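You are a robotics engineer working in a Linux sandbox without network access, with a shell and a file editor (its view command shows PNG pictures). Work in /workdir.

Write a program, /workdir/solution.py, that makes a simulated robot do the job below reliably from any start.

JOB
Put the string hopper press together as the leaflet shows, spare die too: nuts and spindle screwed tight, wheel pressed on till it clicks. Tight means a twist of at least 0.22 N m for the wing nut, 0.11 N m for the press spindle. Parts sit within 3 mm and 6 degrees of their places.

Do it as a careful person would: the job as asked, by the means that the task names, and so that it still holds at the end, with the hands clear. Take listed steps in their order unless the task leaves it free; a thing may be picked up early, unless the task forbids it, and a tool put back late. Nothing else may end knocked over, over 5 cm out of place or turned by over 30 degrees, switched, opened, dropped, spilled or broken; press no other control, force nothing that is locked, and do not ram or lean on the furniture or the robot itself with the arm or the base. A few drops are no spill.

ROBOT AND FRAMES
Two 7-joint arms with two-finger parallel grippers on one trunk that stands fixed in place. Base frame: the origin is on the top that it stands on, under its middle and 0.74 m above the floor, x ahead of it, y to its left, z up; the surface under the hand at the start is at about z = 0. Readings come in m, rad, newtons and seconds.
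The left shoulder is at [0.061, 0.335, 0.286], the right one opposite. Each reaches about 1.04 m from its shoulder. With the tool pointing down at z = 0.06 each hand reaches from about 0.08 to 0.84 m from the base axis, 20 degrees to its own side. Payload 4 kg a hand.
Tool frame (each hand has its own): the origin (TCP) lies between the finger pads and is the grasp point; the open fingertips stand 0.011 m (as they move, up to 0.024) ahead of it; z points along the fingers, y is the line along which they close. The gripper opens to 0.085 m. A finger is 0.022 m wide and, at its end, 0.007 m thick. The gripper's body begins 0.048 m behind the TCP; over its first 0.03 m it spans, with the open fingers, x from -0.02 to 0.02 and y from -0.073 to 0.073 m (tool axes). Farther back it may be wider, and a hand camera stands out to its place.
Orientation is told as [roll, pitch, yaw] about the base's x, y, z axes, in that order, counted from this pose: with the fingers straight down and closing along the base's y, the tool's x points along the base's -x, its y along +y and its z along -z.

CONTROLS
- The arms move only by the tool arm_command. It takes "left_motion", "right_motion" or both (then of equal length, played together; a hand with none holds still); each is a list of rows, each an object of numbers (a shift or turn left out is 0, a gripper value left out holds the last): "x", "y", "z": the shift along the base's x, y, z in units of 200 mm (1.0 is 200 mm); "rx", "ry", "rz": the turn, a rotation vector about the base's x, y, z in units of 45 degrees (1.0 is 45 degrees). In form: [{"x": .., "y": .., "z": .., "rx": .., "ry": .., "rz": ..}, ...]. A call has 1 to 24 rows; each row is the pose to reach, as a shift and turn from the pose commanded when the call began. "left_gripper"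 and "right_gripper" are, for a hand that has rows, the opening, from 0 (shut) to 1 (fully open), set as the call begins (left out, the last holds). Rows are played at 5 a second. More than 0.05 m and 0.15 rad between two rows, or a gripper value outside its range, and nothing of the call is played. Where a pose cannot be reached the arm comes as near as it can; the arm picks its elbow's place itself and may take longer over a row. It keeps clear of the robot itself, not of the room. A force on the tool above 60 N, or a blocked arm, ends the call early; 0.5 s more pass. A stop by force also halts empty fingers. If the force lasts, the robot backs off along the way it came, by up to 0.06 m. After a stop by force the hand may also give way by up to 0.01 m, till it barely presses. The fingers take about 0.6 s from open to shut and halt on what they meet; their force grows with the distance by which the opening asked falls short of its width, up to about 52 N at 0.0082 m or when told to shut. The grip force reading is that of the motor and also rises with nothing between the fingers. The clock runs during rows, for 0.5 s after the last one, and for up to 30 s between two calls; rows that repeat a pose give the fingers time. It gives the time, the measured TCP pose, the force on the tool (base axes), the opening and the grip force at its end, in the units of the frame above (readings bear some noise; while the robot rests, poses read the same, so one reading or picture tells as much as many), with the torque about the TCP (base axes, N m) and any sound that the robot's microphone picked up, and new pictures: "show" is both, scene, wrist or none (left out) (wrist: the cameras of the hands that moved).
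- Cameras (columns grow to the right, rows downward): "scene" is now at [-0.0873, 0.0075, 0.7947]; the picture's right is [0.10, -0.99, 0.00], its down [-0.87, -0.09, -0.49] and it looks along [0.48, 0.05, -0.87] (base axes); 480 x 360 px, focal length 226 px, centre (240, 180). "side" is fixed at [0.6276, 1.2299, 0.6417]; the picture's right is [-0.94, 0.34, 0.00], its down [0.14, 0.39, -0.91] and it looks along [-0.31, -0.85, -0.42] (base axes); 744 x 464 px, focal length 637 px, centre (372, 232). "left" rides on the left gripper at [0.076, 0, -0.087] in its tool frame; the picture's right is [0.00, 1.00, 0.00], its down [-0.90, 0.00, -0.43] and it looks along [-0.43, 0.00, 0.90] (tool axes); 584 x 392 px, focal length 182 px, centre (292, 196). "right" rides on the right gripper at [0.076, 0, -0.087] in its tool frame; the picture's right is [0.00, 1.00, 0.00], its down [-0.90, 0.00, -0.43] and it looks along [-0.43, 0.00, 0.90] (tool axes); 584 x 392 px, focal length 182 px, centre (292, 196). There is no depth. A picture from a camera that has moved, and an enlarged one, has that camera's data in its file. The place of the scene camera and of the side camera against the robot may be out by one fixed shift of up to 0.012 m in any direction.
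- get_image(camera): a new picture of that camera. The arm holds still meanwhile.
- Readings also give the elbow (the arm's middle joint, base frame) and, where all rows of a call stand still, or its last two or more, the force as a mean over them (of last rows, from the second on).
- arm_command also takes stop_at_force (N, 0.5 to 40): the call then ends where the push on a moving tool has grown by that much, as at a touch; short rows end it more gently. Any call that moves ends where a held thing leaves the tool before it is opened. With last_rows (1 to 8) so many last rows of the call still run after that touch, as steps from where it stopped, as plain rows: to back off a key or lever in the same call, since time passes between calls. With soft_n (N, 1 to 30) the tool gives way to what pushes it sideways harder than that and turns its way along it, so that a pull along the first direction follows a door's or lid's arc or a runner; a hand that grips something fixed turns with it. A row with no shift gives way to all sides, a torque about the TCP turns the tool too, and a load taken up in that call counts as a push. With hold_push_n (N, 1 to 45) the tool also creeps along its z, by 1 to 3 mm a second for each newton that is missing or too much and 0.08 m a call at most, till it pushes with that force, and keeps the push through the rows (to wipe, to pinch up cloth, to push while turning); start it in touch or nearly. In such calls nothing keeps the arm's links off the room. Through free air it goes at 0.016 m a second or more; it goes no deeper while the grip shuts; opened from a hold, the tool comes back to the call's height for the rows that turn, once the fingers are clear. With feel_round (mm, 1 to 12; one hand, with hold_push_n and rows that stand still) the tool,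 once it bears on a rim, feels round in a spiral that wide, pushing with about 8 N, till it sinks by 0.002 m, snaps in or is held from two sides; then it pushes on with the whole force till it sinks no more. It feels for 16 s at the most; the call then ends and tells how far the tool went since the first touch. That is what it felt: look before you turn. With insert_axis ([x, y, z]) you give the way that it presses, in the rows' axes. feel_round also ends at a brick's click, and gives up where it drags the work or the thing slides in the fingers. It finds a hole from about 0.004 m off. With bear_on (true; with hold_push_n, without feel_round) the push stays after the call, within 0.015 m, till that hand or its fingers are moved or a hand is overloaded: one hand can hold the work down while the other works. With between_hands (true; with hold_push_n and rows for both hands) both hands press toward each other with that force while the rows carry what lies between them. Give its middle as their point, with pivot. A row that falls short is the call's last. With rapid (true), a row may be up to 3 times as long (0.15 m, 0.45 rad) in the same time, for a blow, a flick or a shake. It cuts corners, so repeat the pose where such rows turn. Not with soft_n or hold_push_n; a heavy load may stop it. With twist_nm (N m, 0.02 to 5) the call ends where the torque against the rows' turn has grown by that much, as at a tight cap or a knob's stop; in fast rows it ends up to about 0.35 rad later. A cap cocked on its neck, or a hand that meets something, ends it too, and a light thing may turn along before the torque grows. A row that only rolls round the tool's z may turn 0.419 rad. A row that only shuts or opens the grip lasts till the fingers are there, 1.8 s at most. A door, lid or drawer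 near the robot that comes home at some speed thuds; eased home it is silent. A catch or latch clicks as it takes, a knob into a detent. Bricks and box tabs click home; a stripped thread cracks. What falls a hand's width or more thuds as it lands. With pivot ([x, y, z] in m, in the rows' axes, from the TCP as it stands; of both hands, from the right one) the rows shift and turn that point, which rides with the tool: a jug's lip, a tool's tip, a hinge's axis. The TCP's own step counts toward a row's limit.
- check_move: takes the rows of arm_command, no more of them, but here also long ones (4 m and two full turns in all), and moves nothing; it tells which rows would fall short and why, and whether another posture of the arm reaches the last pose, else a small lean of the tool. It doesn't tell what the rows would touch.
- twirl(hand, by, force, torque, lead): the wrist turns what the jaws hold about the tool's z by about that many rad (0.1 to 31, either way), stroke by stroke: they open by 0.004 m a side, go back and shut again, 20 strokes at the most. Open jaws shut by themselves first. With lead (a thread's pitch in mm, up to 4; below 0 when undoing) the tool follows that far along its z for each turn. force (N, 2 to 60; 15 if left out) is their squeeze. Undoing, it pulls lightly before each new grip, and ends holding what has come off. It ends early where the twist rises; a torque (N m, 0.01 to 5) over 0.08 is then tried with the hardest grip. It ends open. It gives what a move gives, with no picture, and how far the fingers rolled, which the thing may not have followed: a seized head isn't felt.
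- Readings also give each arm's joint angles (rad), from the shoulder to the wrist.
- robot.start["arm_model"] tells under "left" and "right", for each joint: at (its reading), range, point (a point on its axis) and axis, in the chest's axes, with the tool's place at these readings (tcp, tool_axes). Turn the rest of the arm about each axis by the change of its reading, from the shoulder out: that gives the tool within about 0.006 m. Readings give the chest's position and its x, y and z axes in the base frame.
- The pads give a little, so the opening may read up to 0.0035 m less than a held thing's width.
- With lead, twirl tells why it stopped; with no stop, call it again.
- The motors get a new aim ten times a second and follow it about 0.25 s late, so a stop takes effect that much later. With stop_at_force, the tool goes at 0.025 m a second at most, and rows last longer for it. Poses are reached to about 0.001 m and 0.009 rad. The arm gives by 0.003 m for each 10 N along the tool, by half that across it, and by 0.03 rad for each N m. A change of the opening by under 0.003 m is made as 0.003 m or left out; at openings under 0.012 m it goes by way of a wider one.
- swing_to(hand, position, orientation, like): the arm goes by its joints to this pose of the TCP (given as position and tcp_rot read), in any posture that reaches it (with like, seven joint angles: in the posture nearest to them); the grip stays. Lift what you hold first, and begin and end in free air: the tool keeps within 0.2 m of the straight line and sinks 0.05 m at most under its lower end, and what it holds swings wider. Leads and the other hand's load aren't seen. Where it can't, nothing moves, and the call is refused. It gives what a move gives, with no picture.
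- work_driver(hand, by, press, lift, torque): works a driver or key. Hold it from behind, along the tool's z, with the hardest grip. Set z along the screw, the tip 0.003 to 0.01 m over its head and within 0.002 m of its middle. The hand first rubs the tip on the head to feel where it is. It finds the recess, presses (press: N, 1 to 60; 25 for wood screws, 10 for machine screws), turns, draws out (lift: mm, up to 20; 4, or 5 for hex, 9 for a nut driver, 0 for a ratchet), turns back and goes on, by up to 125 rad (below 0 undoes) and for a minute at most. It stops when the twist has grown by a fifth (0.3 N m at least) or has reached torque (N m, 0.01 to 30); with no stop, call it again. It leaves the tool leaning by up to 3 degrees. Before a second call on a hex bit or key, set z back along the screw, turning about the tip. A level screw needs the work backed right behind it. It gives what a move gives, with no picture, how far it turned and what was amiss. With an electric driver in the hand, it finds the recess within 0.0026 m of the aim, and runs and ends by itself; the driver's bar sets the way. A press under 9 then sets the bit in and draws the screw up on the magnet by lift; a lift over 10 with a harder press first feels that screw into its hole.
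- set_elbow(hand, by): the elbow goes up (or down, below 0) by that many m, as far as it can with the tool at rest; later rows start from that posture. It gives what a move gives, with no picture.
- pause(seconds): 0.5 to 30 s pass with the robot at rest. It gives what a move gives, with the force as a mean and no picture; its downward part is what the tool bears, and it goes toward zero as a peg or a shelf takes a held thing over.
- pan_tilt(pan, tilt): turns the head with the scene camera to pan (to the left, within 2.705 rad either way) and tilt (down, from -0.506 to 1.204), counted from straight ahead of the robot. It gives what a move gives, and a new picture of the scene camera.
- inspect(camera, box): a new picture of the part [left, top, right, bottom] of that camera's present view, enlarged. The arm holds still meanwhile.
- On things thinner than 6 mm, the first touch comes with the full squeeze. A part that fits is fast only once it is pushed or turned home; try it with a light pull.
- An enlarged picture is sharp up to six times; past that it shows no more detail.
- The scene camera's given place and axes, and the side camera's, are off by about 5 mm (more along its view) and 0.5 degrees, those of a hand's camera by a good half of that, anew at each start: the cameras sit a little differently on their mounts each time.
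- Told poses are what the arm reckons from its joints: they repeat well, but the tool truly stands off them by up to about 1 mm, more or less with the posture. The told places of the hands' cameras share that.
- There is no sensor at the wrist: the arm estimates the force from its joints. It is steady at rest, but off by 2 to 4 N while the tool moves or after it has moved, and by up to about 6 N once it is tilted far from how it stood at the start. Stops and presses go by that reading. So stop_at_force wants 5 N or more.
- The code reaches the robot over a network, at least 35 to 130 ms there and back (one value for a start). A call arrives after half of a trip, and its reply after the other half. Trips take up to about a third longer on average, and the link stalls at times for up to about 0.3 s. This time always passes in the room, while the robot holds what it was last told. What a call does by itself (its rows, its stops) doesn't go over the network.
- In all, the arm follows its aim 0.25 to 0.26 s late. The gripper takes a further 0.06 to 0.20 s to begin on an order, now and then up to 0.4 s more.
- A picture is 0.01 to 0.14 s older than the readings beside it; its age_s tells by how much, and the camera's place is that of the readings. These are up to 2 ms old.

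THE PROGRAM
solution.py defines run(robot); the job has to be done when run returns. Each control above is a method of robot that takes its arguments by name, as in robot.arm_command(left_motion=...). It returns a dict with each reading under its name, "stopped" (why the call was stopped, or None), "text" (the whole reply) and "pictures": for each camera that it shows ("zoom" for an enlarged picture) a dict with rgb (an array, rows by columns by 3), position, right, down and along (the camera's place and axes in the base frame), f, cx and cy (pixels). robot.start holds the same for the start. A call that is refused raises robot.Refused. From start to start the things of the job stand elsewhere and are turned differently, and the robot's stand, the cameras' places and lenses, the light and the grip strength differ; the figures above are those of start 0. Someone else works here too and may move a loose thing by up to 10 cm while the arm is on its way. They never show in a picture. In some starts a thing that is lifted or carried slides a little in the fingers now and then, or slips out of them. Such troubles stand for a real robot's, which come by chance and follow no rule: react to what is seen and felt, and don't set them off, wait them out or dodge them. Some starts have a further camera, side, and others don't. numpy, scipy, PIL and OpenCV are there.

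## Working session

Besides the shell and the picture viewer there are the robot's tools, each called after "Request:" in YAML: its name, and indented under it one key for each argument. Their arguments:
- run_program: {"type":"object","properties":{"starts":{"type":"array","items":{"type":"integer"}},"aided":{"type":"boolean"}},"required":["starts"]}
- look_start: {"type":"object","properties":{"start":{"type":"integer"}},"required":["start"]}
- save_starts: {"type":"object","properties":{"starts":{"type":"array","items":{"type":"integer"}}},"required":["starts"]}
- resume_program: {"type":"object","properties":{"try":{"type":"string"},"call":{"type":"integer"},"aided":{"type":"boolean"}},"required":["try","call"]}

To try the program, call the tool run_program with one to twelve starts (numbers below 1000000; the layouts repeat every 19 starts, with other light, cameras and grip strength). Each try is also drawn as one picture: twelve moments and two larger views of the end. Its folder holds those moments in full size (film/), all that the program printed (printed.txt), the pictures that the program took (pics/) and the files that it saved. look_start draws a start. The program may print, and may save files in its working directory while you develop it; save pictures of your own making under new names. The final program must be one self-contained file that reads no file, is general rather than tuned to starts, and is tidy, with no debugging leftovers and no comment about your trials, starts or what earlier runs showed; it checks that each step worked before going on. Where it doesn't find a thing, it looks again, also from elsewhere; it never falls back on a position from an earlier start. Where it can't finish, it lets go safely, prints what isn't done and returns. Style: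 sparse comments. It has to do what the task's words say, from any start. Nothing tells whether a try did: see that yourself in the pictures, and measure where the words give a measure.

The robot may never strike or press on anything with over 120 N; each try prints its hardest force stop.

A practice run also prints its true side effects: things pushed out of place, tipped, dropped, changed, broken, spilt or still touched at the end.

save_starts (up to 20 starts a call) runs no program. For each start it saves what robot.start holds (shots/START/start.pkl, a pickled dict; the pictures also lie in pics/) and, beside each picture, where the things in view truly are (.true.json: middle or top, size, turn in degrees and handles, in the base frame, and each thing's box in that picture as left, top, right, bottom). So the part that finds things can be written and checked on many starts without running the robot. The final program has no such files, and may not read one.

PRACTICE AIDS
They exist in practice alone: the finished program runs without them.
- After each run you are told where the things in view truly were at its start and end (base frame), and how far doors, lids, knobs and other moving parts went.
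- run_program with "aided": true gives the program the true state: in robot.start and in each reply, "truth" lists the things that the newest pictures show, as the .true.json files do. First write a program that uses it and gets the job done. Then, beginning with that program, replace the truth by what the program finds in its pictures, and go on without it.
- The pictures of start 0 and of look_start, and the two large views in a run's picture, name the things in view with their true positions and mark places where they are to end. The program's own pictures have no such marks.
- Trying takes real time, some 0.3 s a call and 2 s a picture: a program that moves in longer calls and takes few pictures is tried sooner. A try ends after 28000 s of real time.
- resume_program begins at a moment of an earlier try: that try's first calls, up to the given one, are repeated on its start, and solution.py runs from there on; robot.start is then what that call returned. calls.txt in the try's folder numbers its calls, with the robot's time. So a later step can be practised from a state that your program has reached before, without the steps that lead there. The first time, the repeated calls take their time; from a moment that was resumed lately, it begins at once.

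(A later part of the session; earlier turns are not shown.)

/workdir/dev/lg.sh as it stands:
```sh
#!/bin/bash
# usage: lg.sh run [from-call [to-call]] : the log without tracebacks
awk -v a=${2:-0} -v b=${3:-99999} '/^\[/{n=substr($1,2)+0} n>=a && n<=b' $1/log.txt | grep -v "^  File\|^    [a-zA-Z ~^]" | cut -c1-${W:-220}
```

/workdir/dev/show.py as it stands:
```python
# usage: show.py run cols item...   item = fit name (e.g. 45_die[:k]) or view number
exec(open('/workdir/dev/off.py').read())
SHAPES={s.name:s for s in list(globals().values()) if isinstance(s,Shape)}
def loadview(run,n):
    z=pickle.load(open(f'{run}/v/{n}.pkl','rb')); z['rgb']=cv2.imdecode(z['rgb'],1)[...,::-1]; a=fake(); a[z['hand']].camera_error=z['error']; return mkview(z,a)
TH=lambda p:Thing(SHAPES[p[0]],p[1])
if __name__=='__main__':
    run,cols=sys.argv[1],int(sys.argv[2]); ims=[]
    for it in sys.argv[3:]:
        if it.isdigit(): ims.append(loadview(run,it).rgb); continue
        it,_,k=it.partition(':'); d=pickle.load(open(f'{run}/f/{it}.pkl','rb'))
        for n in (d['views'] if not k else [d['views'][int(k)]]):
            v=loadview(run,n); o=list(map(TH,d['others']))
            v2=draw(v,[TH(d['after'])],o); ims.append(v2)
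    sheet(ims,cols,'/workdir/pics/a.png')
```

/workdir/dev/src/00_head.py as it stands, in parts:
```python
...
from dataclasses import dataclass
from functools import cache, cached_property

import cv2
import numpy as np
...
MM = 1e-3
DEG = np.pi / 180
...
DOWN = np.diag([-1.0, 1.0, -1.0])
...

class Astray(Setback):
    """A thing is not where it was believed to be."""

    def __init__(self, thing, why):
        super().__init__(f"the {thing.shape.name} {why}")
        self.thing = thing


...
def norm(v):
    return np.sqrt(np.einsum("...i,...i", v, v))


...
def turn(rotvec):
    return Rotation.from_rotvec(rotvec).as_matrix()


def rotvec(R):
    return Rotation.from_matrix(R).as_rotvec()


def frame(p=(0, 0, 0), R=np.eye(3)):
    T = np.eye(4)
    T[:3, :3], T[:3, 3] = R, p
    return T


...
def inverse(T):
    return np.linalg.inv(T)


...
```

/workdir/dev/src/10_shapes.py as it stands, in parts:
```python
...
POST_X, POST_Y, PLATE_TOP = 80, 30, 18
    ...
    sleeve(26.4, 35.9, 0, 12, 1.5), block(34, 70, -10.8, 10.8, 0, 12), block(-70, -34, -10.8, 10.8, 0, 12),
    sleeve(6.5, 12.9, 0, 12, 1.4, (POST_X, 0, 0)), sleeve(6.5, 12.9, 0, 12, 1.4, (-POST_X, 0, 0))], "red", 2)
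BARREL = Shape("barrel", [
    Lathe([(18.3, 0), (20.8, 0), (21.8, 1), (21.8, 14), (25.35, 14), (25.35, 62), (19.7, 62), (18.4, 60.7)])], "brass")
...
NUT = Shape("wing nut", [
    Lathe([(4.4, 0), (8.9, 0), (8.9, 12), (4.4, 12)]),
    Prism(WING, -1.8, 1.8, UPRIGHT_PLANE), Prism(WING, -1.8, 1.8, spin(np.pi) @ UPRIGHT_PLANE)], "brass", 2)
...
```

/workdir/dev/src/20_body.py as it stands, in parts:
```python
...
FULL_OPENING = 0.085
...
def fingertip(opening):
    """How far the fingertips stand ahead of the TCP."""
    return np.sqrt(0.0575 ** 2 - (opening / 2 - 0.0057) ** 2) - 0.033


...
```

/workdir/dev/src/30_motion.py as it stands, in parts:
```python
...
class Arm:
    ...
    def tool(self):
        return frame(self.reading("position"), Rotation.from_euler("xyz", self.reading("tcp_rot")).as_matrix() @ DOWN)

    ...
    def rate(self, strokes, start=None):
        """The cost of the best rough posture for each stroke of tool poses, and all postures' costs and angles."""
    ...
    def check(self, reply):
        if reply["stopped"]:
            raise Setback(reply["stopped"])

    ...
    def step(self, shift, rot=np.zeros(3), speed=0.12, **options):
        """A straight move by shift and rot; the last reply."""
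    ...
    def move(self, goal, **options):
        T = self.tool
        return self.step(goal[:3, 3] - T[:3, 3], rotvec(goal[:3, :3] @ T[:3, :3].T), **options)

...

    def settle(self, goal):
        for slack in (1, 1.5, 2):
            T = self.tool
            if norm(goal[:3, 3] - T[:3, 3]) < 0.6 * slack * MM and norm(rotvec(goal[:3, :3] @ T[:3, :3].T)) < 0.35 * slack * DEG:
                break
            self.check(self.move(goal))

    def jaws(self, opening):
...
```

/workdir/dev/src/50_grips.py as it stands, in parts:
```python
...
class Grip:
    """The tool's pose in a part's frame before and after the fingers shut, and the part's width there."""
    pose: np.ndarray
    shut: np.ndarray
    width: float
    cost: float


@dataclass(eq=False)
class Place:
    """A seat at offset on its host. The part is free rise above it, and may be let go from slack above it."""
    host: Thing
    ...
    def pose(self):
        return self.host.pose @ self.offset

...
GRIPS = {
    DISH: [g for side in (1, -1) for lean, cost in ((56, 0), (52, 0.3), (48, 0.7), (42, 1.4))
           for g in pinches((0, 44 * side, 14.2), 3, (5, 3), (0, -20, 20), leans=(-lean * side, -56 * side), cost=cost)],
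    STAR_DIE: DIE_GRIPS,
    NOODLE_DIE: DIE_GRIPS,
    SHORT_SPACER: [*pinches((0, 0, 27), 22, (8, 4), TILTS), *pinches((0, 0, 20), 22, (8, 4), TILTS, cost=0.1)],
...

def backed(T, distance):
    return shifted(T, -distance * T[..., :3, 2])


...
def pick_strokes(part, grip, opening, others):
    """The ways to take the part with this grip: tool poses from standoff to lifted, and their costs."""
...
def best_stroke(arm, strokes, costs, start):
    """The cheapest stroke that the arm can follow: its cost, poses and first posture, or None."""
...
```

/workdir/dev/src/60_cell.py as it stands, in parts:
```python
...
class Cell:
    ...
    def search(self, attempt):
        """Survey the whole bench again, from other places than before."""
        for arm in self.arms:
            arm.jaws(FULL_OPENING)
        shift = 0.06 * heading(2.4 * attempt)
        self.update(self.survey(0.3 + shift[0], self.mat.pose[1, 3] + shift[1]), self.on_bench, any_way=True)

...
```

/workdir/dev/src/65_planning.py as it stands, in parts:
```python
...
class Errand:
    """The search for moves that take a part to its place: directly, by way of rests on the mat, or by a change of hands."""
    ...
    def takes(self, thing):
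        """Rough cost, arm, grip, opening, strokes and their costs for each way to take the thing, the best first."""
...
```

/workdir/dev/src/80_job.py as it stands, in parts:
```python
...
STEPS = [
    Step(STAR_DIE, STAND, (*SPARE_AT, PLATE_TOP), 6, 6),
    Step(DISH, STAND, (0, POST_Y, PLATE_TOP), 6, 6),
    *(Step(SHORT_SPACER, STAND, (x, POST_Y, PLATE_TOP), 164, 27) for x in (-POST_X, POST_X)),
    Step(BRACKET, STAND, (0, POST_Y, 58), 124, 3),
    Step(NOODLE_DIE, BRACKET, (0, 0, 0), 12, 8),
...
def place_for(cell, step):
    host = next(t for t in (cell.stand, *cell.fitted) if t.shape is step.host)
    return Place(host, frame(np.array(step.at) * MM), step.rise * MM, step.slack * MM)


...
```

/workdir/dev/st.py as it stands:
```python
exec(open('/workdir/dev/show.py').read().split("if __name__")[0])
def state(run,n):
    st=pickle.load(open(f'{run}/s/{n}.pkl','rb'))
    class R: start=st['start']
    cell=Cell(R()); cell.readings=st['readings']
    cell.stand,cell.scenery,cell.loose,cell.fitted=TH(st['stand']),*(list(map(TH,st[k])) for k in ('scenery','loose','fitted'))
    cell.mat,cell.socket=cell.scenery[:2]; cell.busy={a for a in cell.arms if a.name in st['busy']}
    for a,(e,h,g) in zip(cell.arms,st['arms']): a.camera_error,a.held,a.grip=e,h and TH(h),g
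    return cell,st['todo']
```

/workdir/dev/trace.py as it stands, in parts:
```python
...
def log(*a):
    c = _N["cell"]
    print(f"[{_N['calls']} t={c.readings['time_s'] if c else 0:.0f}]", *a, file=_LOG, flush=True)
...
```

View /workdir/pics/c.png

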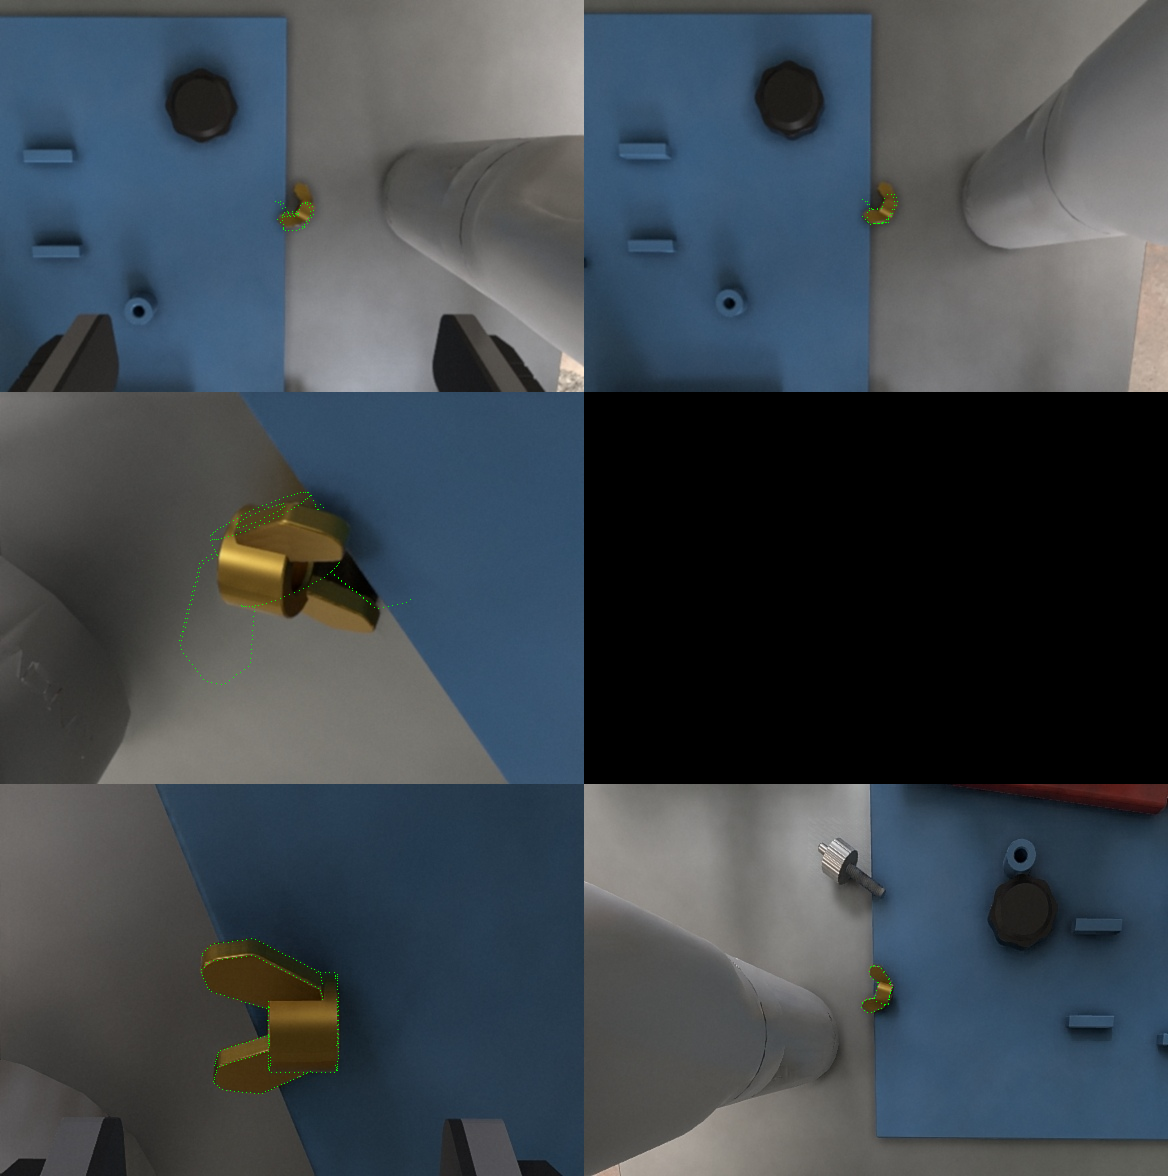

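```bash
cd /workdir; sed -n 75,161p dev/src/20_body.py; cat > /tmp/d1.py <<'E'
exec(open('/workdir/dev/st.py').read())
for run,n in (('runs/038_start52',472),('runs/038_start56',450)):
    cell,i=state(run,n); step=STEPS[i]; place=place_for(cell,step)
    part=[p for p in cell.loose if p.shape is step.shape][0]
    e=Errand(cell,part,place)
    print(run,part.middle*1e3,part.pose[:3,:3].round(2).tolist(),len(e.takes(part)))
    for g in GRIPS[NUT]:
        s,c=pick_strokes(part,g,g.width+0.009,e.others)
        if len(s): print(' strokes w%.0f'%(g.width*1e3),s[0,1,:3,2].round(2),c.round(1),[round(float(a.rate(s,a.joints)[0].min()),1) for a in cell.arms],[best_stroke(a,s,c,a.joints) is not None for a in cell.arms])
E
python3 /tmp/d1.py
```

```text
TRUNK = np.concatenate([
    chain((0, 0, 0), (0, 0, 0.045), 0.06), chain((0, 0, 0.1), (-0.16, 0, 0.75), 0.035),
    *(chain((-0.1, y, 0.095), (0.07, y, 0.095), 0.025) for y in (-0.015, 0.015)),
    chain((-0.1, -0.05, 0.79), (-0.1, 0.05, 0.79), 0.07)])
COLUMNS = {hand: chain((0.06, y, 0), (0.06, y, 0.286), 0.053, 0.03) for hand, y in zip(HANDS, (0.33, -0.33))}
BODY = np.concatenate([TRUNK, *COLUMNS.values()])


def wrap(a):
    return (a + np.pi) % (2 * np.pi) - np.pi


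def zyz(R):
    """Both sets of z-y-z angles of rotations R, stacked on a new last-but-one axis."""
    a = np.stack([np.arctan2(R[..., 1, 2], R[..., 0, 2]), np.arccos(np.clip(R[..., 2, 2], -1, 1)),
                  np.arctan2(R[..., 2, 1], -R[..., 2, 0])], -1)
    return np.stack([a, wrap(a * [1, -1, 1] + [np.pi, 0, np.pi])], -2)


class Linkage:
    """Kinematics of one arm."""

    def __init__(self, start, hand):
        model, axes, origin = start["arm_model"][hand], np.array(start["chest axes"]).T, np.array(start["chest position"])
        self.at = np.array(model["at"])
        self.lo, self.hi = np.array(model["range"]).T
        self.points = np.array(model["point"]) @ axes.T + origin
        self.axes = unit(np.array(model["axis"]) @ axes.T)
        self.cross = np.array([np.cross(np.eye(3), a) for a in self.axes])
        self.tool = frame(axes @ model["tcp"] + origin, turn(rotvec(axes @ np.array(model["tool_axes"]).T)))
        tool, points, axes = (a[0] for a in self.forward(np.zeros((1, 7))))
        self.signs = np.sign(axes.sum(1))
        self.tool_at_zero = tool[:3, :3]
        self.shoulder = np.r_[points[0, :2], points[1, 2]]
        self.upper, self.fore, self.wrist = np.diff([*points[[1, 3, 5], 2], tool[2, 3]])

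    def forward(self, q):
        """Tool poses, and a point and the axis of each joint, for rows of joint angles."""
        R, t = np.tile(np.eye(3), (len(q), 1, 1)), np.zeros((len(q), 3))
        points, axes = np.empty((2, len(q), 7, 3))
        for j, K in enumerate(self.cross):
            points[:, j], axes[:, j] = R @ self.points[j] + t, R @ self.axes[j]
            a = (q[:, j] - self.at[j])[:, None, None]
            R = R @ (np.eye(3) + np.sin(a) * K + (1 - np.cos(a)) * (K @ K))
            t = points[:, j] - R @ self.points[j]
        T = np.tile(np.eye(4), (len(q), 1, 1))
        T[:, :3, :3], T[:, :3, 3] = R, t
        return T @ self.tool, points, axes

    def follow(self, q, goal, rounds=6):
        """The least change of each row of q that brings the tool to goal, and the miss."""
        for _ in range(rounds):
            T, points, axes = self.forward(q)
            miss = np.c_[goal[..., :3, 3] - T[:, :3, 3], 0.3 * rotvec(goal[..., :3, :3] @ T[:, :3, :3].transpose(0, 2, 1))]
            J = np.concatenate([np.cross(axes, T[:, None, :3, 3] - points), 0.3 * axes], 2)
            step = (J @ np.linalg.solve(J.transpose(0, 2, 1) @ J + 1e-4 * np.eye(6), miss[..., None]))[..., 0]
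            q = q + step / np.maximum(1, np.abs(step).max(1) / 0.4)[:, None]
        return q, norm(miss)

    def postures(self, T, n=24):
        """Rough joint angles for tool poses T, all round the elbow's circle: (poses, 4n, 7), NaN if out of reach."""
        span = T[:, :3, 3] - self.wrist * T[:, :3, 2] - self.shoulder
        length, way = norm(span)[:, None, None], unit(span)[:, None]
        cosine = (self.upper ** 2 + length ** 2 - self.fore ** 2) / (2 * self.upper * length)
        sine = np.sqrt(np.where(np.abs(cosine) < 1, 1 - cosine ** 2, np.nan))
        side = unit(np.cross(way, Z + 1e-6 * X))
        a = np.linspace(-0.62 * np.pi, 0.62 * np.pi, n)[None, :, None]
        upper = cosine * way + sine * (np.cos(a) * np.cross(side, way) + np.sin(a) * side)
        fore = (span[:, None] - self.upper * upper) / self.fore
        hinge = unit(np.cross(upper, fore))
        at_elbow = np.stack([np.cross(hinge, fore), hinge, fore], -2)
        q = np.empty((len(T), n, 2, 2, 7))
        q[..., :3] = zyz(np.stack([np.cross(hinge, upper), hinge, upper], -1))[:, :, :, None]
        q[..., 3] = angle_between(upper, fore)[:, :, None, None]
        q[..., 4:] = zyz(at_elbow @ (T[:, None, :3, :3] @ self.tool_at_zero.T))[:, :, None]
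        return q.reshape(len(T), -1, 7) * self.signs

    def slack(self, q):
        return np.minimum(q - self.lo, self.hi - q).min(-1)

    def balls(self, q):
        """Tool poses and the balls of upper arm and forearm."""
        T, points, _ = self.forward(q)
        t = np.linspace(0, 1, 9)[1:, None]
        limbs = [points[:, a, None] + t * (points[:, b] - points[:, a])[:, None] for a, b in ((1, 3), (3, 5))]
        return T, np.concatenate([np.concatenate(limbs, 1), np.full((len(q), 16, 1), 0.055)], -1)

runs/038_start52 [ 178.348 -320.579    8.997] [[0.46, -0.18, 0.87], [0.81, -0.32, -0.49], [0.36, 0.93, -0.0]] 0
runs/038_start56 [ 146.377 -288.655   16.431] [[-0.29, -0.01, -0.96], [-0.9, -0.34, 0.28], [-0.33, 0.94, 0.09]] 0
 strokes w12 [-0.3   0.66 -0.69] [1.] [inf, inf] [False, False]
```

```bash
cd /workdir; W=175 dev/lg.sh runs/038_start47 436 679 | grep -av "swing \|gripper\|arm_c\|REFUSED\|sight_stand\|refused" | cut -c1-150 | head -60
```

```text
[445 t=776] update hand wheel [443, 445] score 0.72 n 271 d [0.2 0.1 0. ] r [ 0.  -0.  -0.6] at [ 250.4 -224.4   19.2] tilt 0.0
[445 t=776] update wing nut [443, 445] score 0.68 n 134 d [ 2.4  1.2 -2.8] r [-0.6 -0.4  0.2] at [ 278.8 -376.2   18.9] tilt 90.0
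[445 t=776] find_parts ['wing nut'] [443, 445] cpu 2
[445 t=776] ==== STEP 11 wing nut
[445 t=776] plan wing nut cpu 0.8 from [ 278.8 -376.2   18.9] to press stand [364.8  94.1 182.6] left 4.44 w 12 z [-0.0, -1.0, -0.0] at [16.9 18.5 19.
[450 t=790] sight_loose wing nut [450] score 0.59 n 283 d [-0.2 -1.5  0.1] r [-0.1 -0.1 -0.3] at [ 278.5 -377.7   18.9] tilt 90.0
[452 t=792] sight_loose wing nut [452] score 0.57 n 213 d [ 0.4  0.3 -0.1] r [2.2 1.8 0.5] at [ 278.9 -377.4   18.8] tilt 90.0
[456 t=796] sight_held wing nut [456] score 0.66 n 84 d [-0.2 -0.8  0.5] r [-0.1  2.1 -1.6] at [ 280.1 -377.    78.3] tilt 87.8
[464 t=807] sight_held wing nut [464] score 0.53 n 80 d [ 0.7  0.2 -0.1] r [0.4 0.4 0. ] at [362.6  91.7 215.9] tilt 0.3
[475 t=843] upright wing nut score 0.55 n 302 d [-2.8  0.4 -0.3] foot 173.7 yaw 175 tilt 1.0
[475 t=843] !!!! SETBACK the wing nut does not sit in its place
[479 t=850] upright wing nut score 0.58 n 309 d [-2.9  0.5 -0.6] foot 173.4 yaw 175 tilt 1.4
[484 t=854] find_parts ['wing nut', 'wing nut'] [482, 484] cpu 7 
  found      wing nut 0.52 [369.9 178.8  18. ] tilt 119 
  found      wing nut 0.28 [378.1 165.5  25.1] tilt 90
[484 t=854] ==== STEP 11 wing nut
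[484 t=854] plan wing nut cpu 2.9 from [378.1 165.5  25.1] to mat [395.9 282.   10. ] left 3.23 w 12 z [-0.0, -1.0, -0.0] at [ 0.  27.7  6. ]
[487 t=867] sight_loose wing nut [487] score 0.10 n 260 d [-2.4 -0.7  0.2] r [-1.8  2.9 -7.2] at [375.7 164.8  25.2] tilt 90.0
[487 t=867] !!!! SETBACK the wing nut is not where it was seen
[492 t=872] update wing nut [490, 492] score 0.56 n 102 d [-0.6  0.3 -0.8] r [-1.5 -0.8 -0. ] at [369.4 179.1  17.1] tilt 119.4
[492 t=872] update wing nut [490, 492] score 0.27 n 123 d [ 0.5 -0.6  1.4] r [-3.9  6.  -4.2] at [378.6 164.9  26.5] tilt 90.0
[492 t=872] find_parts ['wing nut'] [490, 492] cpu 3
[492 t=872] ==== STEP 11 wing nut
[492 t=872] plan wing nut cpu 2.6 from [369.4 179.1  17.1] to mat [375.9 282.   10. ] left 5.74 w 42 z [-0.0, -0.87, 0.5] at [ 0.  16.4  6.5]
[496 t=888] sight_loose wing nut [496] score 0.70 n 316 d [ 1.3 -3.6 -0.2] r [-0.8 -1.1  0.9] at [370.6 175.4  16.9] tilt 119.4
[498 t=891] sight_loose wing nut [498] score 0.70 n 296 d [0.2 0.3 0.6] r [-4.1 -1.6  2.3] at [370.9 175.8  17.6] tilt 121.7
[504 t=897] sight_held wing nut [504] score 0.59 n 280 d [-1.4  1.3  1.1] r [ 1.6  5.1 -1.7] at [370.7 174.5  75.7] tilt 117.0
[513 t=909] sight_held wing nut [513] score 0.65 n 275 d [ 1.3 -1.1 -0.8] r [ 1.9 -0.3 -0.3] at [376.4 280.3  32. ] tilt 90.4
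[517 t=915] plan wing nut cpu 2.6 from [375.9 282.   18.9] to press stand [363.3  91.5 184. ] left 2.49 w 12 z [-0.1, -0.98, -0.14] at [18.8 19.2 22. 
[521 t=924] sight_loose wing nut [521] score 0.68 n 298 d [-2.3  1.  -0.1] r [ -3.4 -18.3  -1. ] at [373.6 283.   18.8] tilt 90.0
[523 t=926] sight_loose wing nut [523] score 0.59 n 205 d [ 0.3  0.1 -1. ] r [0. 0. 0.] at [373.8 283.1  17.8] tilt 90.0
[528 t=931] sight_held wing nut [528] score 0.79 n 89 d [ 1.1 -0.3 -0.3] r [ 0.2  0.7 -1.2] at [373.8 282.1  78.3] tilt 89.1
[534 t=941] sight_held wing nut [534] score 0.67 n 88 d [-0.1  0.1  0. ] r [-0.1  0.  -0.3] at [360.4  91.3 215.1] tilt 0.5
[542 t=984] !!!! SETBACK the wing nut does not go down into its place
[543 t=985] ==== STEP 11 wing nut
[548 t=990] sight_held wing nut [548] score 0.44 n 89 d [ 0.2  0.3 -0.4] r [-0.  -3.8 -1.2] at [360.9  91.1 215.7] tilt 3.5
[548 t=990] sight_held wing nut [548] score 0.64 n 95 d [ 1.1  1.3 -3.2] r [ -0.9 -12.   -5.3] at [361.3  93.7 217.4] tilt 11.5
[553 t=992] sight_held wing nut [553] score 0.59 n 96 d [-0.1 -0.4  0.5] r [ 0.3 -0.7  0.3] at [362.3  91.7 215.4] tilt 0.5
[561 t=1037] !!!! SETBACK the wing nut does not go down into its place
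[562 t=1038] SETDOWN left
[572 t=1058] update wing nut [570, 572] score 0.66 n 136 d [1.5 1.2 1.5] r [-0.8  0.5 -0.3] at [357.2 283.5  19. ] tilt 90.0
[572 t=1058] find_parts ['wing nut'] [570, 572] cpu 2 
  found      wing nut 0.34 [361.8 269.9  22.7] tilt 90
[572 t=1058] ==== STEP 11 wing nut
[572 t=1058] plan wing nut cpu 1.0 from [357.2 283.5  19. ] to press stand [363.2  91.9 183.7] left 3.31 w 12 z [-0.0, -1.0, -0.0] at [16.9 19.5 19.2]
[575 t=1065] sight_loose wing nut [575] score 0.57 n 263 d [ 0.2 -0.3  0.2] r [-0.7  0.4 -0.4] at [357.4 283.1  19.2] tilt 90.0
[577 t=1068] sight_loose wing nut [577] score 0.53 n 205 d [-0.1 -0.4 -0.4] r [ 0.7 -0.4  0.3] at [357.3 282.7  18.8] tilt 90.0
[583 t=1073] sight_held wing nut [583] score 0.78 n 81 d [ 0.  -0.3  0.6] r [ 0.2  0.8 -1.4] at [357.3 282.9  78.5] tilt 89.0
[589 t=1083] sight_held wing nut [589] score 0.53 n 88 d [ 0.6 -0.2  0.2] r [-0.1 -0.7  0. ] at [363.   91.1 216. ] tilt 0.7
[597 t=1138] !!!! SETBACK the wing nut does not go down into its place
[598 t=1140] ==== STEP 11 wing nut
[603 t=1145] sight_held wing nut [603] score 0.39 n 87 d [-1.4  0.6  2.1] r [-0.6  0.6 -0.5] at [360.4  89.3 213.7] tilt 0.4
[603 t=1145] sight_held wing nut [603] score 0.45 n 91 d [-0.4  1.2  0.2] r [-3.  -1.3 -2.7] at [360.7  91.2 214.8] tilt 2.3
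[607 t=1147] sight_held wing nut [607] score 0.44 n 89 d [-1.3 -0.6  2. ] r [-0.1  1.6  0.5] at [363.   89.2 214.3] tilt 1.8
[607 t=1147] sight_held wing nut [607] score 0.46 n 88 d [ 1.5 -0.  -2.3] r [-1.8  0.1 -1.6] at [364.   93.5 217. ] tilt 2.1
[615 t=1190] !!!! SETBACK the wing nut does not go down into its place
[616 t=1191] SETDOWN left
[627 t=1215] update wing nut [625, 627] score 0.03 n 125 d [ 3.3 -1.2 -0. ] r [-0.6  0.9 -1.1] at [365.1 268.7  22.7] tilt 90.0
[627 t=1215] update wing nut [625, 627] score 0.54 n 136 d [ 4.6 -1.   5.9] r [-0.8 -0.9  4.3] at [320.8 361.1  18.5] tilt 90.0
[627 t=1215] find_parts ['wing nut'] [625, 627] cpu 2
```

```bash
cd /workdir; echo == 50; W=175 dev/lg.sh runs/038_start50 88 108 | grep -av "swing \|gripper"; W=175 dev/lg.sh runs/038_start50 418 434 | grep -av "swing \|gripper"; echo == 52; W=175 dev/lg.sh runs/038_start52 38 64 | grep -av "swing \|gripper\|arm_c"
```

```text
== 50
[89 t=166]     arm_c l [ 0.  0. 60.  0.  0.  0.]  -> [218.8 243.4 107. ] F [-0.7  1.4  0.4] T [-17. -23.   0.] o 20.5 ff 48.9 j7 -2.529  
[90 t=166] sight_held short spacer [90] score 0.79 n 233 d [ 0.1 -0.3 -0.1] r [0.3 0.4 0.3] at [206.4 246.8  89.6] tilt 0.4
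[92 t=170] sight_stand press stand [92] score 0.55 n 456 d [-0.4 -0.1 -0.2] r [0.  0.  0.2] at [359.3 -34.2 103.8] tilt 0.0
[93 t=171]     arm_c l [ 89.2   0.1 -15.1  -0.2  -0.1   0.1]  -> [379.2  37.9 252.1] F [-3.1  0.6 -3.5] T [ -5. -62.  -1.] o 20.5 ff 48.9 j7 -2.0  
[94 t=172]     arm_c l [ -0.   -0.1 -10.8   0.   -0.2   0.3] {'stop_at_force': 9} -> [379.3  37.7 240.7] F [-3.   0.5 -1. ] T [ -9. -48.  -1.] o 20.5 ff 48.6 j7 -2.025  
[95 t=172] sight_held short spacer [95] score 0.71 n 236 d [ 0.2 -0.5  0.1] r [-0.  -0.1 -0.1] at [389.   46.3 223.4] tilt 0.4
[96 t=172] sight_stand press stand [96, 95] score 0.61 n 104 d [-1.3  0.   0.1] r [0.  0.  0.1] at [358.  -34.2 104.1] tilt 0.0
[97 t=174]     arm_c l [-1.3 -0.3  0.8  0.1  0.4 -0.2]  -> [377.3  37.2 242.3] F [-3.1  0.5 -1.3] T [-17. -42. -12.] o 20.5 ff 48.7 j7 -2.014  
[98 t=174]     arm_c l [ 0.7  0.2 -0.8  0.3 -0.2 -0.2]  -> [378.5  37.6 241.9] F [-2.2  0.3 -1.8] T [ -2. -31.  -5.] o 20.5 ff 48.3 j7 -2.005  
[99 t=182]     arm_c l [  -0.    -0.  -177.4    0.     0.     0. ] {'stop_at_force': 10} -> [380.4  37.7  65.4] F [ 2.6 -0.1  1. ] T [ -9. -50.  -4.] o 20.5 ff 48.5 j7 -2.232 
[101 t=187]     arm_c l [-35.3 -29.3  38.6   0.    0.    0. ] {'stop_at_force': 12} -> [342.7   7.8 102.6] F [-1.4  1.1 -1.8] T [-14. -34. -26.] o 31.7 ff 0.1 j7 -2.213  
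[102 t=187] upright short spacer score 0.70 n 209 d [ 3.1  0.6 -1.1] foot 16.9 yaw 40 tilt 0.1
[102 t=187] !!!! SETBACK the short spacer does not sit in its place
[106 t=192] upright short spacer score 0.55 n 169 d [2.5 0.1 0.5] foot 18.5 yaw 40 tilt 0.6
[106 t=192] ==== STEP 2 short spacer
[106 t=192] ==== STEP 3 short spacer
[106 t=192] plan short spacer cpu 1.3 from [224.   -1.8  29.5] to press stand [ 388.3 -114.1   28.1] left 2.10 w 22 z [-0.77, 0.0, -0.64] at [15.5  0.  40. ]
[421 t=719] sight_loose wing nut [421] score 0.59 n 295 d [-0.1 -0.3 -0.1] r [-0.1  3.4 -0.5] at [150.5  33.7   8.3] tilt 90.0
[421 t=719] !!!! SETBACK the wing nut needs another grip as it now lies
[421 t=719] ==== STEP 12 wing nut
[421 t=719] plan wing nut cpu 1.2 from [150.5  33.7   8.3] to press stand [ 391.  -114.5  184.2] right 3.47 w 12 z [0.0, 1.0, 0.0] at [ 16.9 -19.5  19.2]
[424 t=722] sight_loose wing nut [424] score 0.60 n 282 d [0.1 0.3 0.2] r [ 0.  -0.1 -0.1] at [150.6  34.1   8.6] tilt 90.0
[425 t=725]     arm_c r [ -0.5  -0.2 -39.5  -0.   -0.    0. ] {'stop_at_force': 9} -> [167.5  42.   47.7] F [-0.4  0.6  0.9] T [20. -3. 27.] o 30.4 ff 0.1 j7 -1.072  
[426 t=725] sight_loose wing nut [426] score 0.61 n 215 d [-0.1 -0.2 -0.1] r [-0.   0.4  0.2] at [150.5  33.9   8.5] tilt 90.0
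[427 t=727]     arm_c r [  0.    0.2 -20.    0.    0.3   0.2] {'stop_at_force': 9} -> [167.5  41.4  33.8] F [-1.  -0.2  1.5] T [ 12. -12.  18.] o 30.4 ff 0.2 j7 -1.126 STOP st
[427 t=727] !!!! SETBACK stopped in row 1 (right hand): the force on the tool changed by as much as was asked; the commanded pose now lies on the row's line, as far along as t
[427 t=727] ==== STEP 12 wing nut
[427 t=727] plan wing nut cpu 1.2 from [150.5  33.9   8.5] to press stand [ 391.  -114.5  184.2] right 3.49 w 12 z [0.0, 1.0, 0.0] at [ 16.9 -18.5  19.2]
[430 t=730] sight_loose wing nut [430] score 0.60 n 267 d [0.2 0.3 0.2] r [ 0.  -0.6 -0.1] at [150.7  34.2   8.7] tilt 90.0
[431 t=733]     arm_c r [ -0.5  -0.2 -39.6  -0.   -0.4   0. ] {'stop_at_force': 9} -> [167.7  42.   46.5] F [0.  0.8 0.8] T [ -6. -14.   7.] o 20.5 ff 0.1 j7 -1.082  
[432 t=733] sight_loose wing nut [432] score 0.64 n 157 d [-0.1 -0.4 -0.2] r [-0.   0.5 -0. ] at [150.6  33.8   8.4] tilt 90.0
[433 t=734]     arm_c r [ -0.1   0.1 -19.8   0.1   0.5  -0.1] {'stop_at_force': 9} -> [167.5  41.7  27.4] F [-0.8  0.5  1.7] T [ 8. -6. 20.] o 20.5 ff 0.0 j7 -1.105  
[434 t=735]     arm_c r [ 0.1  0.4 -0.7  0.2 -0.1 -0.1]  -> [167.3  42.7  26.2] F [-1.   0.4  1.3] T [ 10. -21.   8.] o 20.5 ff 0.1 j7 -1.112  
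== 52
[38 t=86] sight_loose star die [38] score 0.35 n 683 d [ 0.3 -0.1 -0.2] r [-0. -0. -0.] at [330.  411.1  18.7] tilt 0.0
[40 t=89] sight_loose star die [40] score 0.31 n 665 d [ 2.3 -2.4 -7.8] r [-11.1 -11.4   0. ] at [332.3 408.8  10.9] tilt 15.9
[40 t=89] !!!! SETBACK the star die is not where it was seen
[45 t=95] update catch dish [43, 45] score 0.73 n 518 d [-0.3 -0.6  0.1] r [-0. -0. -0.] at [466.1 383.7  19.4] tilt 0.0
[45 t=95] update long spacer [43, 45] score 0.57 n 212 d [-0.2 -0.7  0. ] r [ 0. -0. -0.] at [245.  296.6  50.1] tilt 0.0
[45 t=95] update star die [43, 45] score 0.55 n 358 d [-1.  -0.2 -3.6] r [ 6.3  2.2 -0. ] at [329. 411.  15.] tilt 6.7
[45 t=95] find_parts [] [43, 45] cpu 0
[45 t=95] ==== STEP 0 star die
[45 t=95] plan star die cpu 0.5 from [329. 411.  15.] to press stand [309.6  25.1  28. ] left 1.75 w 59 z [-0.26, 0.0, -0.97] at [ 4.   0.  29.8]
[48 t=99] sight_loose star die [48] score 0.35 n 665 d [ 1.7 -1.4 -4.5] r [-11.  -11.   -0.8] at [330.7 409.6  10.6] tilt 10.0
[48 t=99] !!!! SETBACK the star die is not where it was seen
[53 t=104] update catch dish [51, 53] score 0.73 n 518 d [-0.3  0.1  0.1] r [ 0. -0. -0.] at [465.8 383.7  19.5] tilt 0.0
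[53 t=104] update long spacer [51, 53] score 0.57 n 212 d [-0.2 -0.  -0. ] r [ 0.  0. -0.] at [244.8 296.5  50. ] tilt 0.0
[53 t=104] update star die [51, 53] score 0.57 n 362 d [-0.1 -0.2 -1.8] r [ 1.1 -1.5 -0.2] at [328.9 410.7  13.3] tilt 7.4
[53 t=104] find_parts [] [51, 53] cpu 0
[53 t=104] ==== STEP 0 star die
[53 t=104] plan star die cpu 0.5 from [328.9 410.7  13.3] to press stand [309.6  25.1  28. ] left 2.36 w 59 z [0.0, 0.0, -1.0] at [ 0.   0.  30.3]
[56 t=110] sight_loose star die [56] score 0.53 n 682 d [ 1.7 -1.1  4. ] r [-14.5 -10.9  -1.2] at [330.6 409.7  17.3] tilt 12.5
[58 t=113] sight_loose star die [58] score 0.34 n 678 d [ 1.  -3.4 -2.8] r [-15.    1.6  -2.9] at [331.6 406.3  14.4] tilt 23.9
[58 t=113] !!!! SETBACK the star die is not where it was seen
[63 t=121] update catch dish [61, 63] score 0.70 n 558 d [0.  0.5 0. ] r [-0. -0. -0.] at [465.9 384.3  19.5] tilt 0.0
[63 t=121] update long spacer [61, 63] score 0.53 n 203 d [-0.3  0.5 -0.2] r [-0.  0.  0.] at [244.5 297.   49.9] tilt 0.0
[63 t=121] update star die [61, 63] score 0.67 n 387 d [-1.5 -0.9 -0.4] r [-17.1   8.4  -4.2] at [329.1 408.7  16.9] tilt 24.6
[63 t=121] find_parts [] [61, 63] cpu 0
[63 t=121] ==== STEP 0 star die
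[63 t=121] plan star die cpu 0.6 from [329.1 408.7  16.9] to press stand [309.6  25.1  28. ] left 1.61 w 59 z [0.0, 0.0, -1.0] at [ 0.   0.  27.3]
```

```bash
cd /workdir; cat > /tmp/d2.py <<'E'
import re,glob,numpy as np
rows=[]
for r in sorted(glob.glob('runs/03[68]_*')):
    L=[l for l in open(r+'/log.txt',errors='ignore') if 'sight_stand' in l]
    A=np.array([[float(x) for x in re.search(r'score (\S+) n (\d+)',l).groups()]+[float(x) for x in re.search(r'at \[(.*?)\]',l).group(1).split()]+[l.split('press stand')[1].split(']')[0].count(',')] for l in L])
    if len(A)<8: continue
    m=np.median(A[:,2:4],0); d=np.linalg.norm(A[:,2:4]-m,axis=1)
    rows+=[(a[0],a[1],x,a[5]) for a,x in zip(A,d)]
    print(r[5:],m.round(1),'first',A[0,2:4],'max %.1f'%d.max())
R=np.array(rows)
for lo,hi in ((0,100),(100,200),(200,300),(300,450),(450,700),(700,3000)):
    k=(R[:,1]>=lo)&(R[:,1]<hi)
    if k.any(): print(lo,hi,k.sum(),'dev',np.percentile(R[k,2],[50,90,100]).round(1),'score',np.percentile(R[k,0],[0,10,50]).round(2))
E
python3 /tmp/d2.py; grep -ah "upright" runs/03[68]_*/log.txt | grep -av "wing nut\|spindle" | sed -E 's/.*upright (.*) score (\S+) n.* d \[(.*)\] foot.*tilt (.*)/\1;\2;\3;\4/' | python3 -c "
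import sys,numpy as np,collections
D=collections.defaultdict(list)
for l in sys.stdin:
    n,s,d,t=l.split(';'); d=np.array(d.split(),float); D[n].append((float(s),np.hypot(*d[:2]),abs(d[2]),float(t)))
for n,v in D.items(): v=np.array(v); print(n,len(v),'score',np.percentile(v[:,0],[0,50]).round(2),'xy',np.percentile(v[:,1],[50,90,100]).round(1),'z',np.percentile(v[:,2],[50,100]).round(1),'tilt',v[:,3].max())"
```

```text
036_start38 [310.4  14.6] first [309.   14.1] max 1.5
036_start39 [360.1 -34.3] first [360.  -33.4] max 2.3
036_start42 [388.9  46.7] first [389.   46.7] max 1.3
036_start43 [321.4  28.6] first [322.3  26.7] max 2.2
036_start44 [355.3  71.3] first [355.2  71.7] max 1.7
036_start45 [370.6  44.6] first [370.2  45.2] max 2.2
036_start46 [374.9 121.4] first [374.9 121.5] max 1.6
038_start47 [324.4  14.6] first [323.6  14.1] max 4.6
038_start48 [359.6  65.2] first [359.3  65.4] max 1.0
038_start49 [ 392.1 -194.6] first [ 392.  -194.9] max 1.1
038_start50 [360.9 -34.5] first [360.1 -34.7] max 2.9
038_start51 [319.3  67.4] first [319.1  68. ] max 1.7
038_start52 [360.2 -34.7] first [358.6 -34.4] max 1.6
038_start53 [360.  -84.5] first [359.8 -84.1] max 2.5
038_start54 [375.6  61.5] first [375.7  61.5] max 1.1
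038_start55 [358.3  64.6] first [358.4  64.8] max 2.1
038_start56 [281.6 -46. ] first [282.1 -44.3] max 3.3
0 100 30 dev [0.9 2.2 2.4] score [0.   0.37 0.56]
100 200 44 dev [1.  2.3 3. ] score [0.24 0.41 0.54]
200 300 17 dev [1.1 3.4 4.6] score [0.43 0.47 0.53]
300 450 51 dev [0.6 1.2 2.1] score [0.42 0.55 0.63]
450 700 163 dev [0.5 1.2 3.3] score [0.42 0.55 0.63]
700 3000 131 dev [0.4 1.1 2.2] score [0.29 0.43 0.59]
star die 18 score [0.49 0.57] xy [0.4 0.7 0.9] z [0.8 1.3] tilt 0.5
catch dish 18 score [0.51 0.56] xy [0.9 1.2 1.5] z [0.4 1.4] tilt 0.5
short spacer 36 score [0.44 0.63] xy [0.9 2.2 3.2] z [0.3 1.8] tilt 1.3
barrel bracket 16 score [0.46 0.53] xy [0.4 0.7 1. ] z [0.6 1.3] tilt 1.0
noodle die 15 score [0.62 0.67] xy [0.5 1.1 1.3] z [0.1 1.2] tilt 0.6
barrel 15 score [0.54 0.63] xy [0.6 1.1 1.5] z [0.6 1.8] tilt 1.7
piston 15 score [0.64 0.76] xy [0.7 1.1 1.2] z [0.8 1.4] tilt 1.3
long spacer 26 score [0.59 0.76] xy [0.6 1.3 2.6] z [0.8 1.6] tilt 1.1
top bridge 12 score [0.45 0.5 ] xy [0.5 0.7 0.7] z [0.5 1.3] tilt 1.5
hand wheel 12 score [0.45 0.58] xy [0.6 1.9 2.2] z [0.4 1.2] tilt 0.4
```

```bash
cd /workdir; cp -r dev/src dev/src_038; python3 - <<'E'
def edit(p, *pairs):
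    s=open('dev/src/'+p).read()
    for a,b in pairs:
        assert s.count(a)==1,(p,a,s.count(a))
        s=s.replace(a,b)
    open('dev/src/'+p,'w').write(s)
edit('10_shapes.py',
 ('(-POST_X, 0, 0))], "red", 2)\nBARREL','(-POST_X, 0, 0))], "red", 2, True)\nBARREL'),
 ('(-POST_X, 0, 0))], "red", 2)\nNUT','(-POST_X, 0, 0))], "red", 2, True)\nNUT'))
edit('30_motion.py',
 ('''    def settle(self, goal):
        for slack in (1, 1.5, 2):
            T = self.tool
            if norm(goal[:3, 3] - T[:3, 3]) < 0.6 * slack * MM and norm(rotvec(goal[:3, :3] @ T[:3, :3].T)) < 0.35 * slack * DEG:
                break
            self.check(self.move(goal))
''','''    def short_of(self, goal):
        return norm(goal[:3, 3] - self.tool[:3, 3])

    def approach(self, goal):
        """A gentle straight move that has to arrive."""
        if self.move(goal, stop_at_force=9)["stopped"] or self.short_of(goal) > 3.5 * MM:
            raise Blocked(f"something is in the {self.name} hand's way")

    def settle(self, goal):
        """Creep up to a pose close by, without pushing on against anything."""
        for slack in (1, 1.5, 2):
            miss = self.short_of(goal)
            if miss < 0.6 * slack * MM and norm(rotvec(goal[:3, :3] @ self.tool[:3, :3].T)) < 0.35 * slack * DEG:
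                break
            if self.move(goal)["stopped"] or self.short_of(goal) > max(0.6 * miss, 2 * MM):
                raise Blocked(f"something is in the {self.name} hand's way")
'''))
edit('00_head.py',('''class Astray(''','''class Blocked(Setback):
    """A hand met something that was not expected there."""


class Astray('''))
E
cat > /tmp/d3.py <<'E'
import re,glob,numpy as np
out=[]
for r in sorted(glob.glob('runs/03[68]_*')):
    last={}
    for l in open(r+'/log.txt',errors='ignore'):
        m=re.match(r'\[(\d+) .*?\]\s+(arm_c|swing|twirl) (\w) (\[.*?\])? ?(\{.*\})? ?-> \[(.*?)\]',l)
        if not m: continue
        n,k,h,d,o,p=m.groups(); p=np.array(p.replace('-',' -').split(),float)
        if k=='arm_c' and h in last and 'STOP' not in l and 'gripper' not in (o or '') and 'hold' not in (o or ''):
            d=np.array(d[1:-1].replace('-',' -').split(),float)
            if np.linalg.norm(d[:3])>0: out.append((np.linalg.norm(d[:3]),np.linalg.norm(last[h]+d[:3]-p),o is not None,r[5:],n,d.tolist()))
        last[h]=p
for name,sel in (('plain small',lambda o:not o[2] and o[0]<6),('plain big',lambda o:not o[2] and o[0]>=6),('guarded',lambda o:o[2])):
    v=[o for o in out if sel(o)]; print(name,len(v),np.percentile([o[1] for o in v],[50,90,99,99.7,100]).round(1))
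    for o in sorted(v,key=lambda o:-o[1])[:9]: print('    %.1f'%o[1],o[3:])
E
python3 /tmp/d3.py
```

```text
plain small 945 [0.7 1.1 1.6 2.1 4.3]
    4.3 ('038_start51', '425', [-1.9, 0.8, -5.6, -0.1, -0.3, -0.1])
    2.3 ('038_start47', '396', [-1.0, -0.1, -1.8, 0.1, 0.2, -0.2])
    2.1 ('038_start47', '394', [-0.7, -0.5, -2.1, 0.0, -0.2, 0.2])
    2.1 ('036_start39', '376', [-0.2, 0.3, 0.4, -0.3, -0.6, -0.1])
    2.1 ('038_start47', '395', [-0.7, -0.3, -2.0, -0.1, 0.1, -0.1])
    1.9 ('038_start56', '152', [-0.1, 0.1, 0.7, 0.1, 0.1, 0.4])
    1.8 ('036_start39', '377', [1.7, -1.0, -0.7, 0.3, 0.1, -0.0])
    1.8 ('038_start49', '121', [0.4, 0.9, 1.1, 0.2, 0.0, 0.1])
    1.7 ('036_start46', '47', [1.2, 1.9, -0.2, -0.2, -0.0, -0.1])
plain big 460 [ 0.8  1.3  9.8 15.3 15.8]
    15.8 ('038_start50', '634', [0.0, 0.0, 20.0, 0.0, 0.0, 0.0])
    15.7 ('038_start48', '634', [0.0, 0.0, 20.0, 0.0, 0.0, 0.0])
    14.6 ('038_start53', '676', [0.0, 0.0, 20.0, 0.0, 0.0, 0.0])
    11.8 ('036_start39', '614', [0.0, 0.0, 20.0, 0.0, 0.0, 0.0])
    10.7 ('038_start55', '632', [0.0, 0.0, 20.0, 0.0, 0.0, 0.0])
    9.2 ('036_start44', '714', [0.0, 0.0, 20.0, 0.0, 0.0, 0.0])
    8.5 ('038_start51', '423', [-2.4, 4.7, -12.1, -0.3, 0.1, -0.2])
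    6.0 ('038_start51', '424', [-2.7, 2.7, -7.6, 0.1, -0.4, -0.2])
    2.5 ('038_start47', '418', [0.0, 0.0, 60.0, 0.0, 0.0, 0.0])
guarded 1203 [ 0.7  1.4  2.8  4.6 13.2]
    13.2 ('038_start51', '422', [-2.4, 9.0, -18.9, -0.3, 0.1, -0.1])
    10.9 ('038_start47', '399', [3.5, 20.0, 34.5, 0.0, 0.0, 0.0])
    7.7 ('038_start47', '434', [0.0, 0.0, 46.8, 0.0, 0.0, 0.0])
    5.0 ('038_start47', '654', [0.0, 0.0, 24.1, 0.0, 0.0, 0.0])
    4.4 ('038_start47', '562', [0.0, 0.0, 15.1, 0.0, 0.0, 0.0])
    4.2 ('038_start47', '428', [-0.0, -0.0, -13.3, 0.0, 0.0, 0.0])
    4.1 ('038_start47', '430', [-0.0, -0.0, -4.1, 0.0, 0.0, 0.0])
    4.0 ('038_start47', '432', [-0.0, -0.0, -4.0, 0.0, 0.0, 0.0])
    3.8 ('038_start47', '616', [0.0, 0.0, 17.8, 0.0, 0.0, 0.0])
```

```bash
cd /workdir; cat > /tmp/ed.py <<'E'
def edit(p, *pairs):
    s=open('/workdir/dev/src/'+p).read()
    for a,b in pairs:
        assert s.count(a)==1,(p,a,s.count(a))
        s=s.replace(a,b)
    open('/workdir/dev/src/'+p,'w').write(s)
E
python3 - <<'E'
exec(open('/tmp/ed.py').read())
edit('30_motion.py',
 ('''        for slack in (1, 1.5, 2):
            miss = self.short_of(goal)
            if miss < 0.6 * slack * MM and norm(rotvec(goal[:3, :3] @ self.tool[:3, :3].T)) < 0.35 * slack * DEG:
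                break
            if self.move(goal)["stopped"] or self.short_of(goal) > max(0.6 * miss, 2 * MM):
''','''        force = self.force
        for slack in (1, 1.5, 2):
            if self.short_of(goal) < 0.6 * slack * MM and norm(rotvec(goal[:3, :3] @ self.tool[:3, :3].T)) < 0.35 * slack * DEG:
                break
            self.check(self.move(goal))
            if self.short_of(goal) > (1.7 if norm(self.force - force) > 5 else 3.5) * MM:
'''))
edit('50_grips.py',
 ('''    """The tool's pose in a part's frame before and after the fingers shut, and the part's width there."""''',
  '''    """The tool's pose in a part's frame before and after the fingers shut, the part's width there and how much less it may read."""'''),
 ('''    cost: float


@dataclass(eq=False)
class Place''','''    cost: float
    play: float = 0.005


@dataclass(eq=False)
class Place'''),
 ('''def backed(T, distance):''','''def rough_grips(part):
    """Pinches across a part as it lies, low down and from all sides, in which it may well shift."""
    points, azimuths = part.points, np.arange(12) * np.pi / 12
    for azimuth, tilt, lean in product(np.r_[azimuths, azimuths + np.pi], range(-30, 61, 15), (0, -18, 18)):
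        R = turn(azimuth * Z) @ turn(lean * DEG * X) @ DOWN @ turn(tilt * DEG * Y)
        across = (points - part.middle) @ R[:, 1]
        width, middle = np.ptp(across), part.middle + (across.max() + across.min()) / 2 * R[:, 1]
        for depth, aside in product((7, 3), (0, -7, 7)) if width < FULL_OPENING - 0.008 else ():
            T = inverse(part.pose) @ frame(middle + aside * MM * R[:, 0] - (fingertip(width) - depth * MM) * R[:, 2], R)
            yield Grip(T, T, width, 0.01 * (abs(tilt) + abs(lean)) + 0.07 * (abs(aside) - depth) + 20 * width, width)


def backed(T, distance):'''))
edit('00_head.py',('from functools import cache, cached_property\n','from functools import cache, cached_property\nfrom itertools import product\n'))
E
cat dev/fuzz.py
```

```text
exec(open('/workdir/dev/plans.py').read().split("if __name__")[0])
np.set_printoptions(precision=3,suppress=True,linewidth=200)
def upto(n,k,rng):
    cell=make_cell(n)
    for i,step in enumerate(STEPS):
        place=place_for(cell,step); parts=[p for p in cell.loose if p.shape is step.shape]
        if i==k: return cell,place,parts
        p=parts[rng.integers(len(parts))] if parts else Thing(step.shape,place.pose)
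        if parts: cell.loose.remove(p)
        p.pose=place.pose; cell.fitted.append(p)
def case(seed):
    rng=np.random.default_rng(seed); n,k=rng.integers(19),rng.integers(15)
    cell,place,parts=upto(n,k,rng)
    if not parts: return None
    part=parts[rng.integers(len(parts))]; sh=part.shape
    for p in parts:
        if p is not part: p.shape=Shape(sh.name+'2',sh.solids,order=sh.order)
    tilts={BARREL:(0,90,90,180),PISTON:(0,90,90,180),SPINDLE:(90,),NUT:(0,90,90,90),BRACKET:(0,),BRIDGE:(0,),SHORT_SPACER:(90,),LONG_SPACER:(90,)}.get(sh,(0,180))
    home=part.middle; others=cell.obstacles(part)
    def free(t): return min(o.distance(t.points).min() for o in others if o.shape is not MAT)>-0.0005 and (cdist(t.points,BODY[:,:3])-BODY[:,3]).min()>0
    for _ in range(200):
        tilt=rng.choice(tilts); u=rng.choice((0,rng.uniform(0,1)))
        at=home*(1-u)+place.pose[:3,3]*u+np.r_[rng.normal(0,0.025,2),0]
        R=turn(rng.uniform(0,7)*Z)@turn(tilt*DEG*X)@turn((rng.choice((-17,17)) if sh is NUT and tilt else 0)*DEG*Z)
        t=Thing.about(sh,at,R); t.pose[2,3]+=0.03-t.points[:,2].min(); t.pose[2,3]-=headroom(t,others)
        if free(t) and t.middle[0]>0.05: break
    else: return None
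    if tilt==90 and sh is not NUT and rng.random()<0.6:
        way=np.cross(t.axis,Z)*rng.choice((-1,1))
        for _ in range(int(rng.uniform(0,0.15)/0.002)):
            t2=Thing(sh,shifted(t.pose,0.002*way))
            if not free(t2) or t2.middle[0]<0.03: break
            t=t2; h=headroom(t,others)
            if h>0.003: t.pose[2,3]-=h
    part.pose=t.pose
    return n,k,tilt,cell,place,part
if __name__=='__main__':
  for seed in (range(int(sys.argv[1]),int(sys.argv[2])) if sys.argv[1]!='-' else map(int,sys.argv[2:])):
    c=case(seed)
    if not c: continue
    n,k,tilt,cell,place,part=c; at=part.middle; t0=time.process_time()
    near=min(((o.distance(part.points).min(),o.shape.name) for o in cell.obstacles(part) if o.shape is not MAT)); near=min(near,((cdist(part.points,BODY[:,:3])-BODY[:,3]).min(),'body'))
    _,tag=simulate(cell,part.shape,place)
    print(seed,'L',n,'k',k,part.shape.name,tilt,at,'near %.3f %s'%near,'|',tag[:60],'cpu %.0f'%(time.process_time()-t0),flush=True)
```

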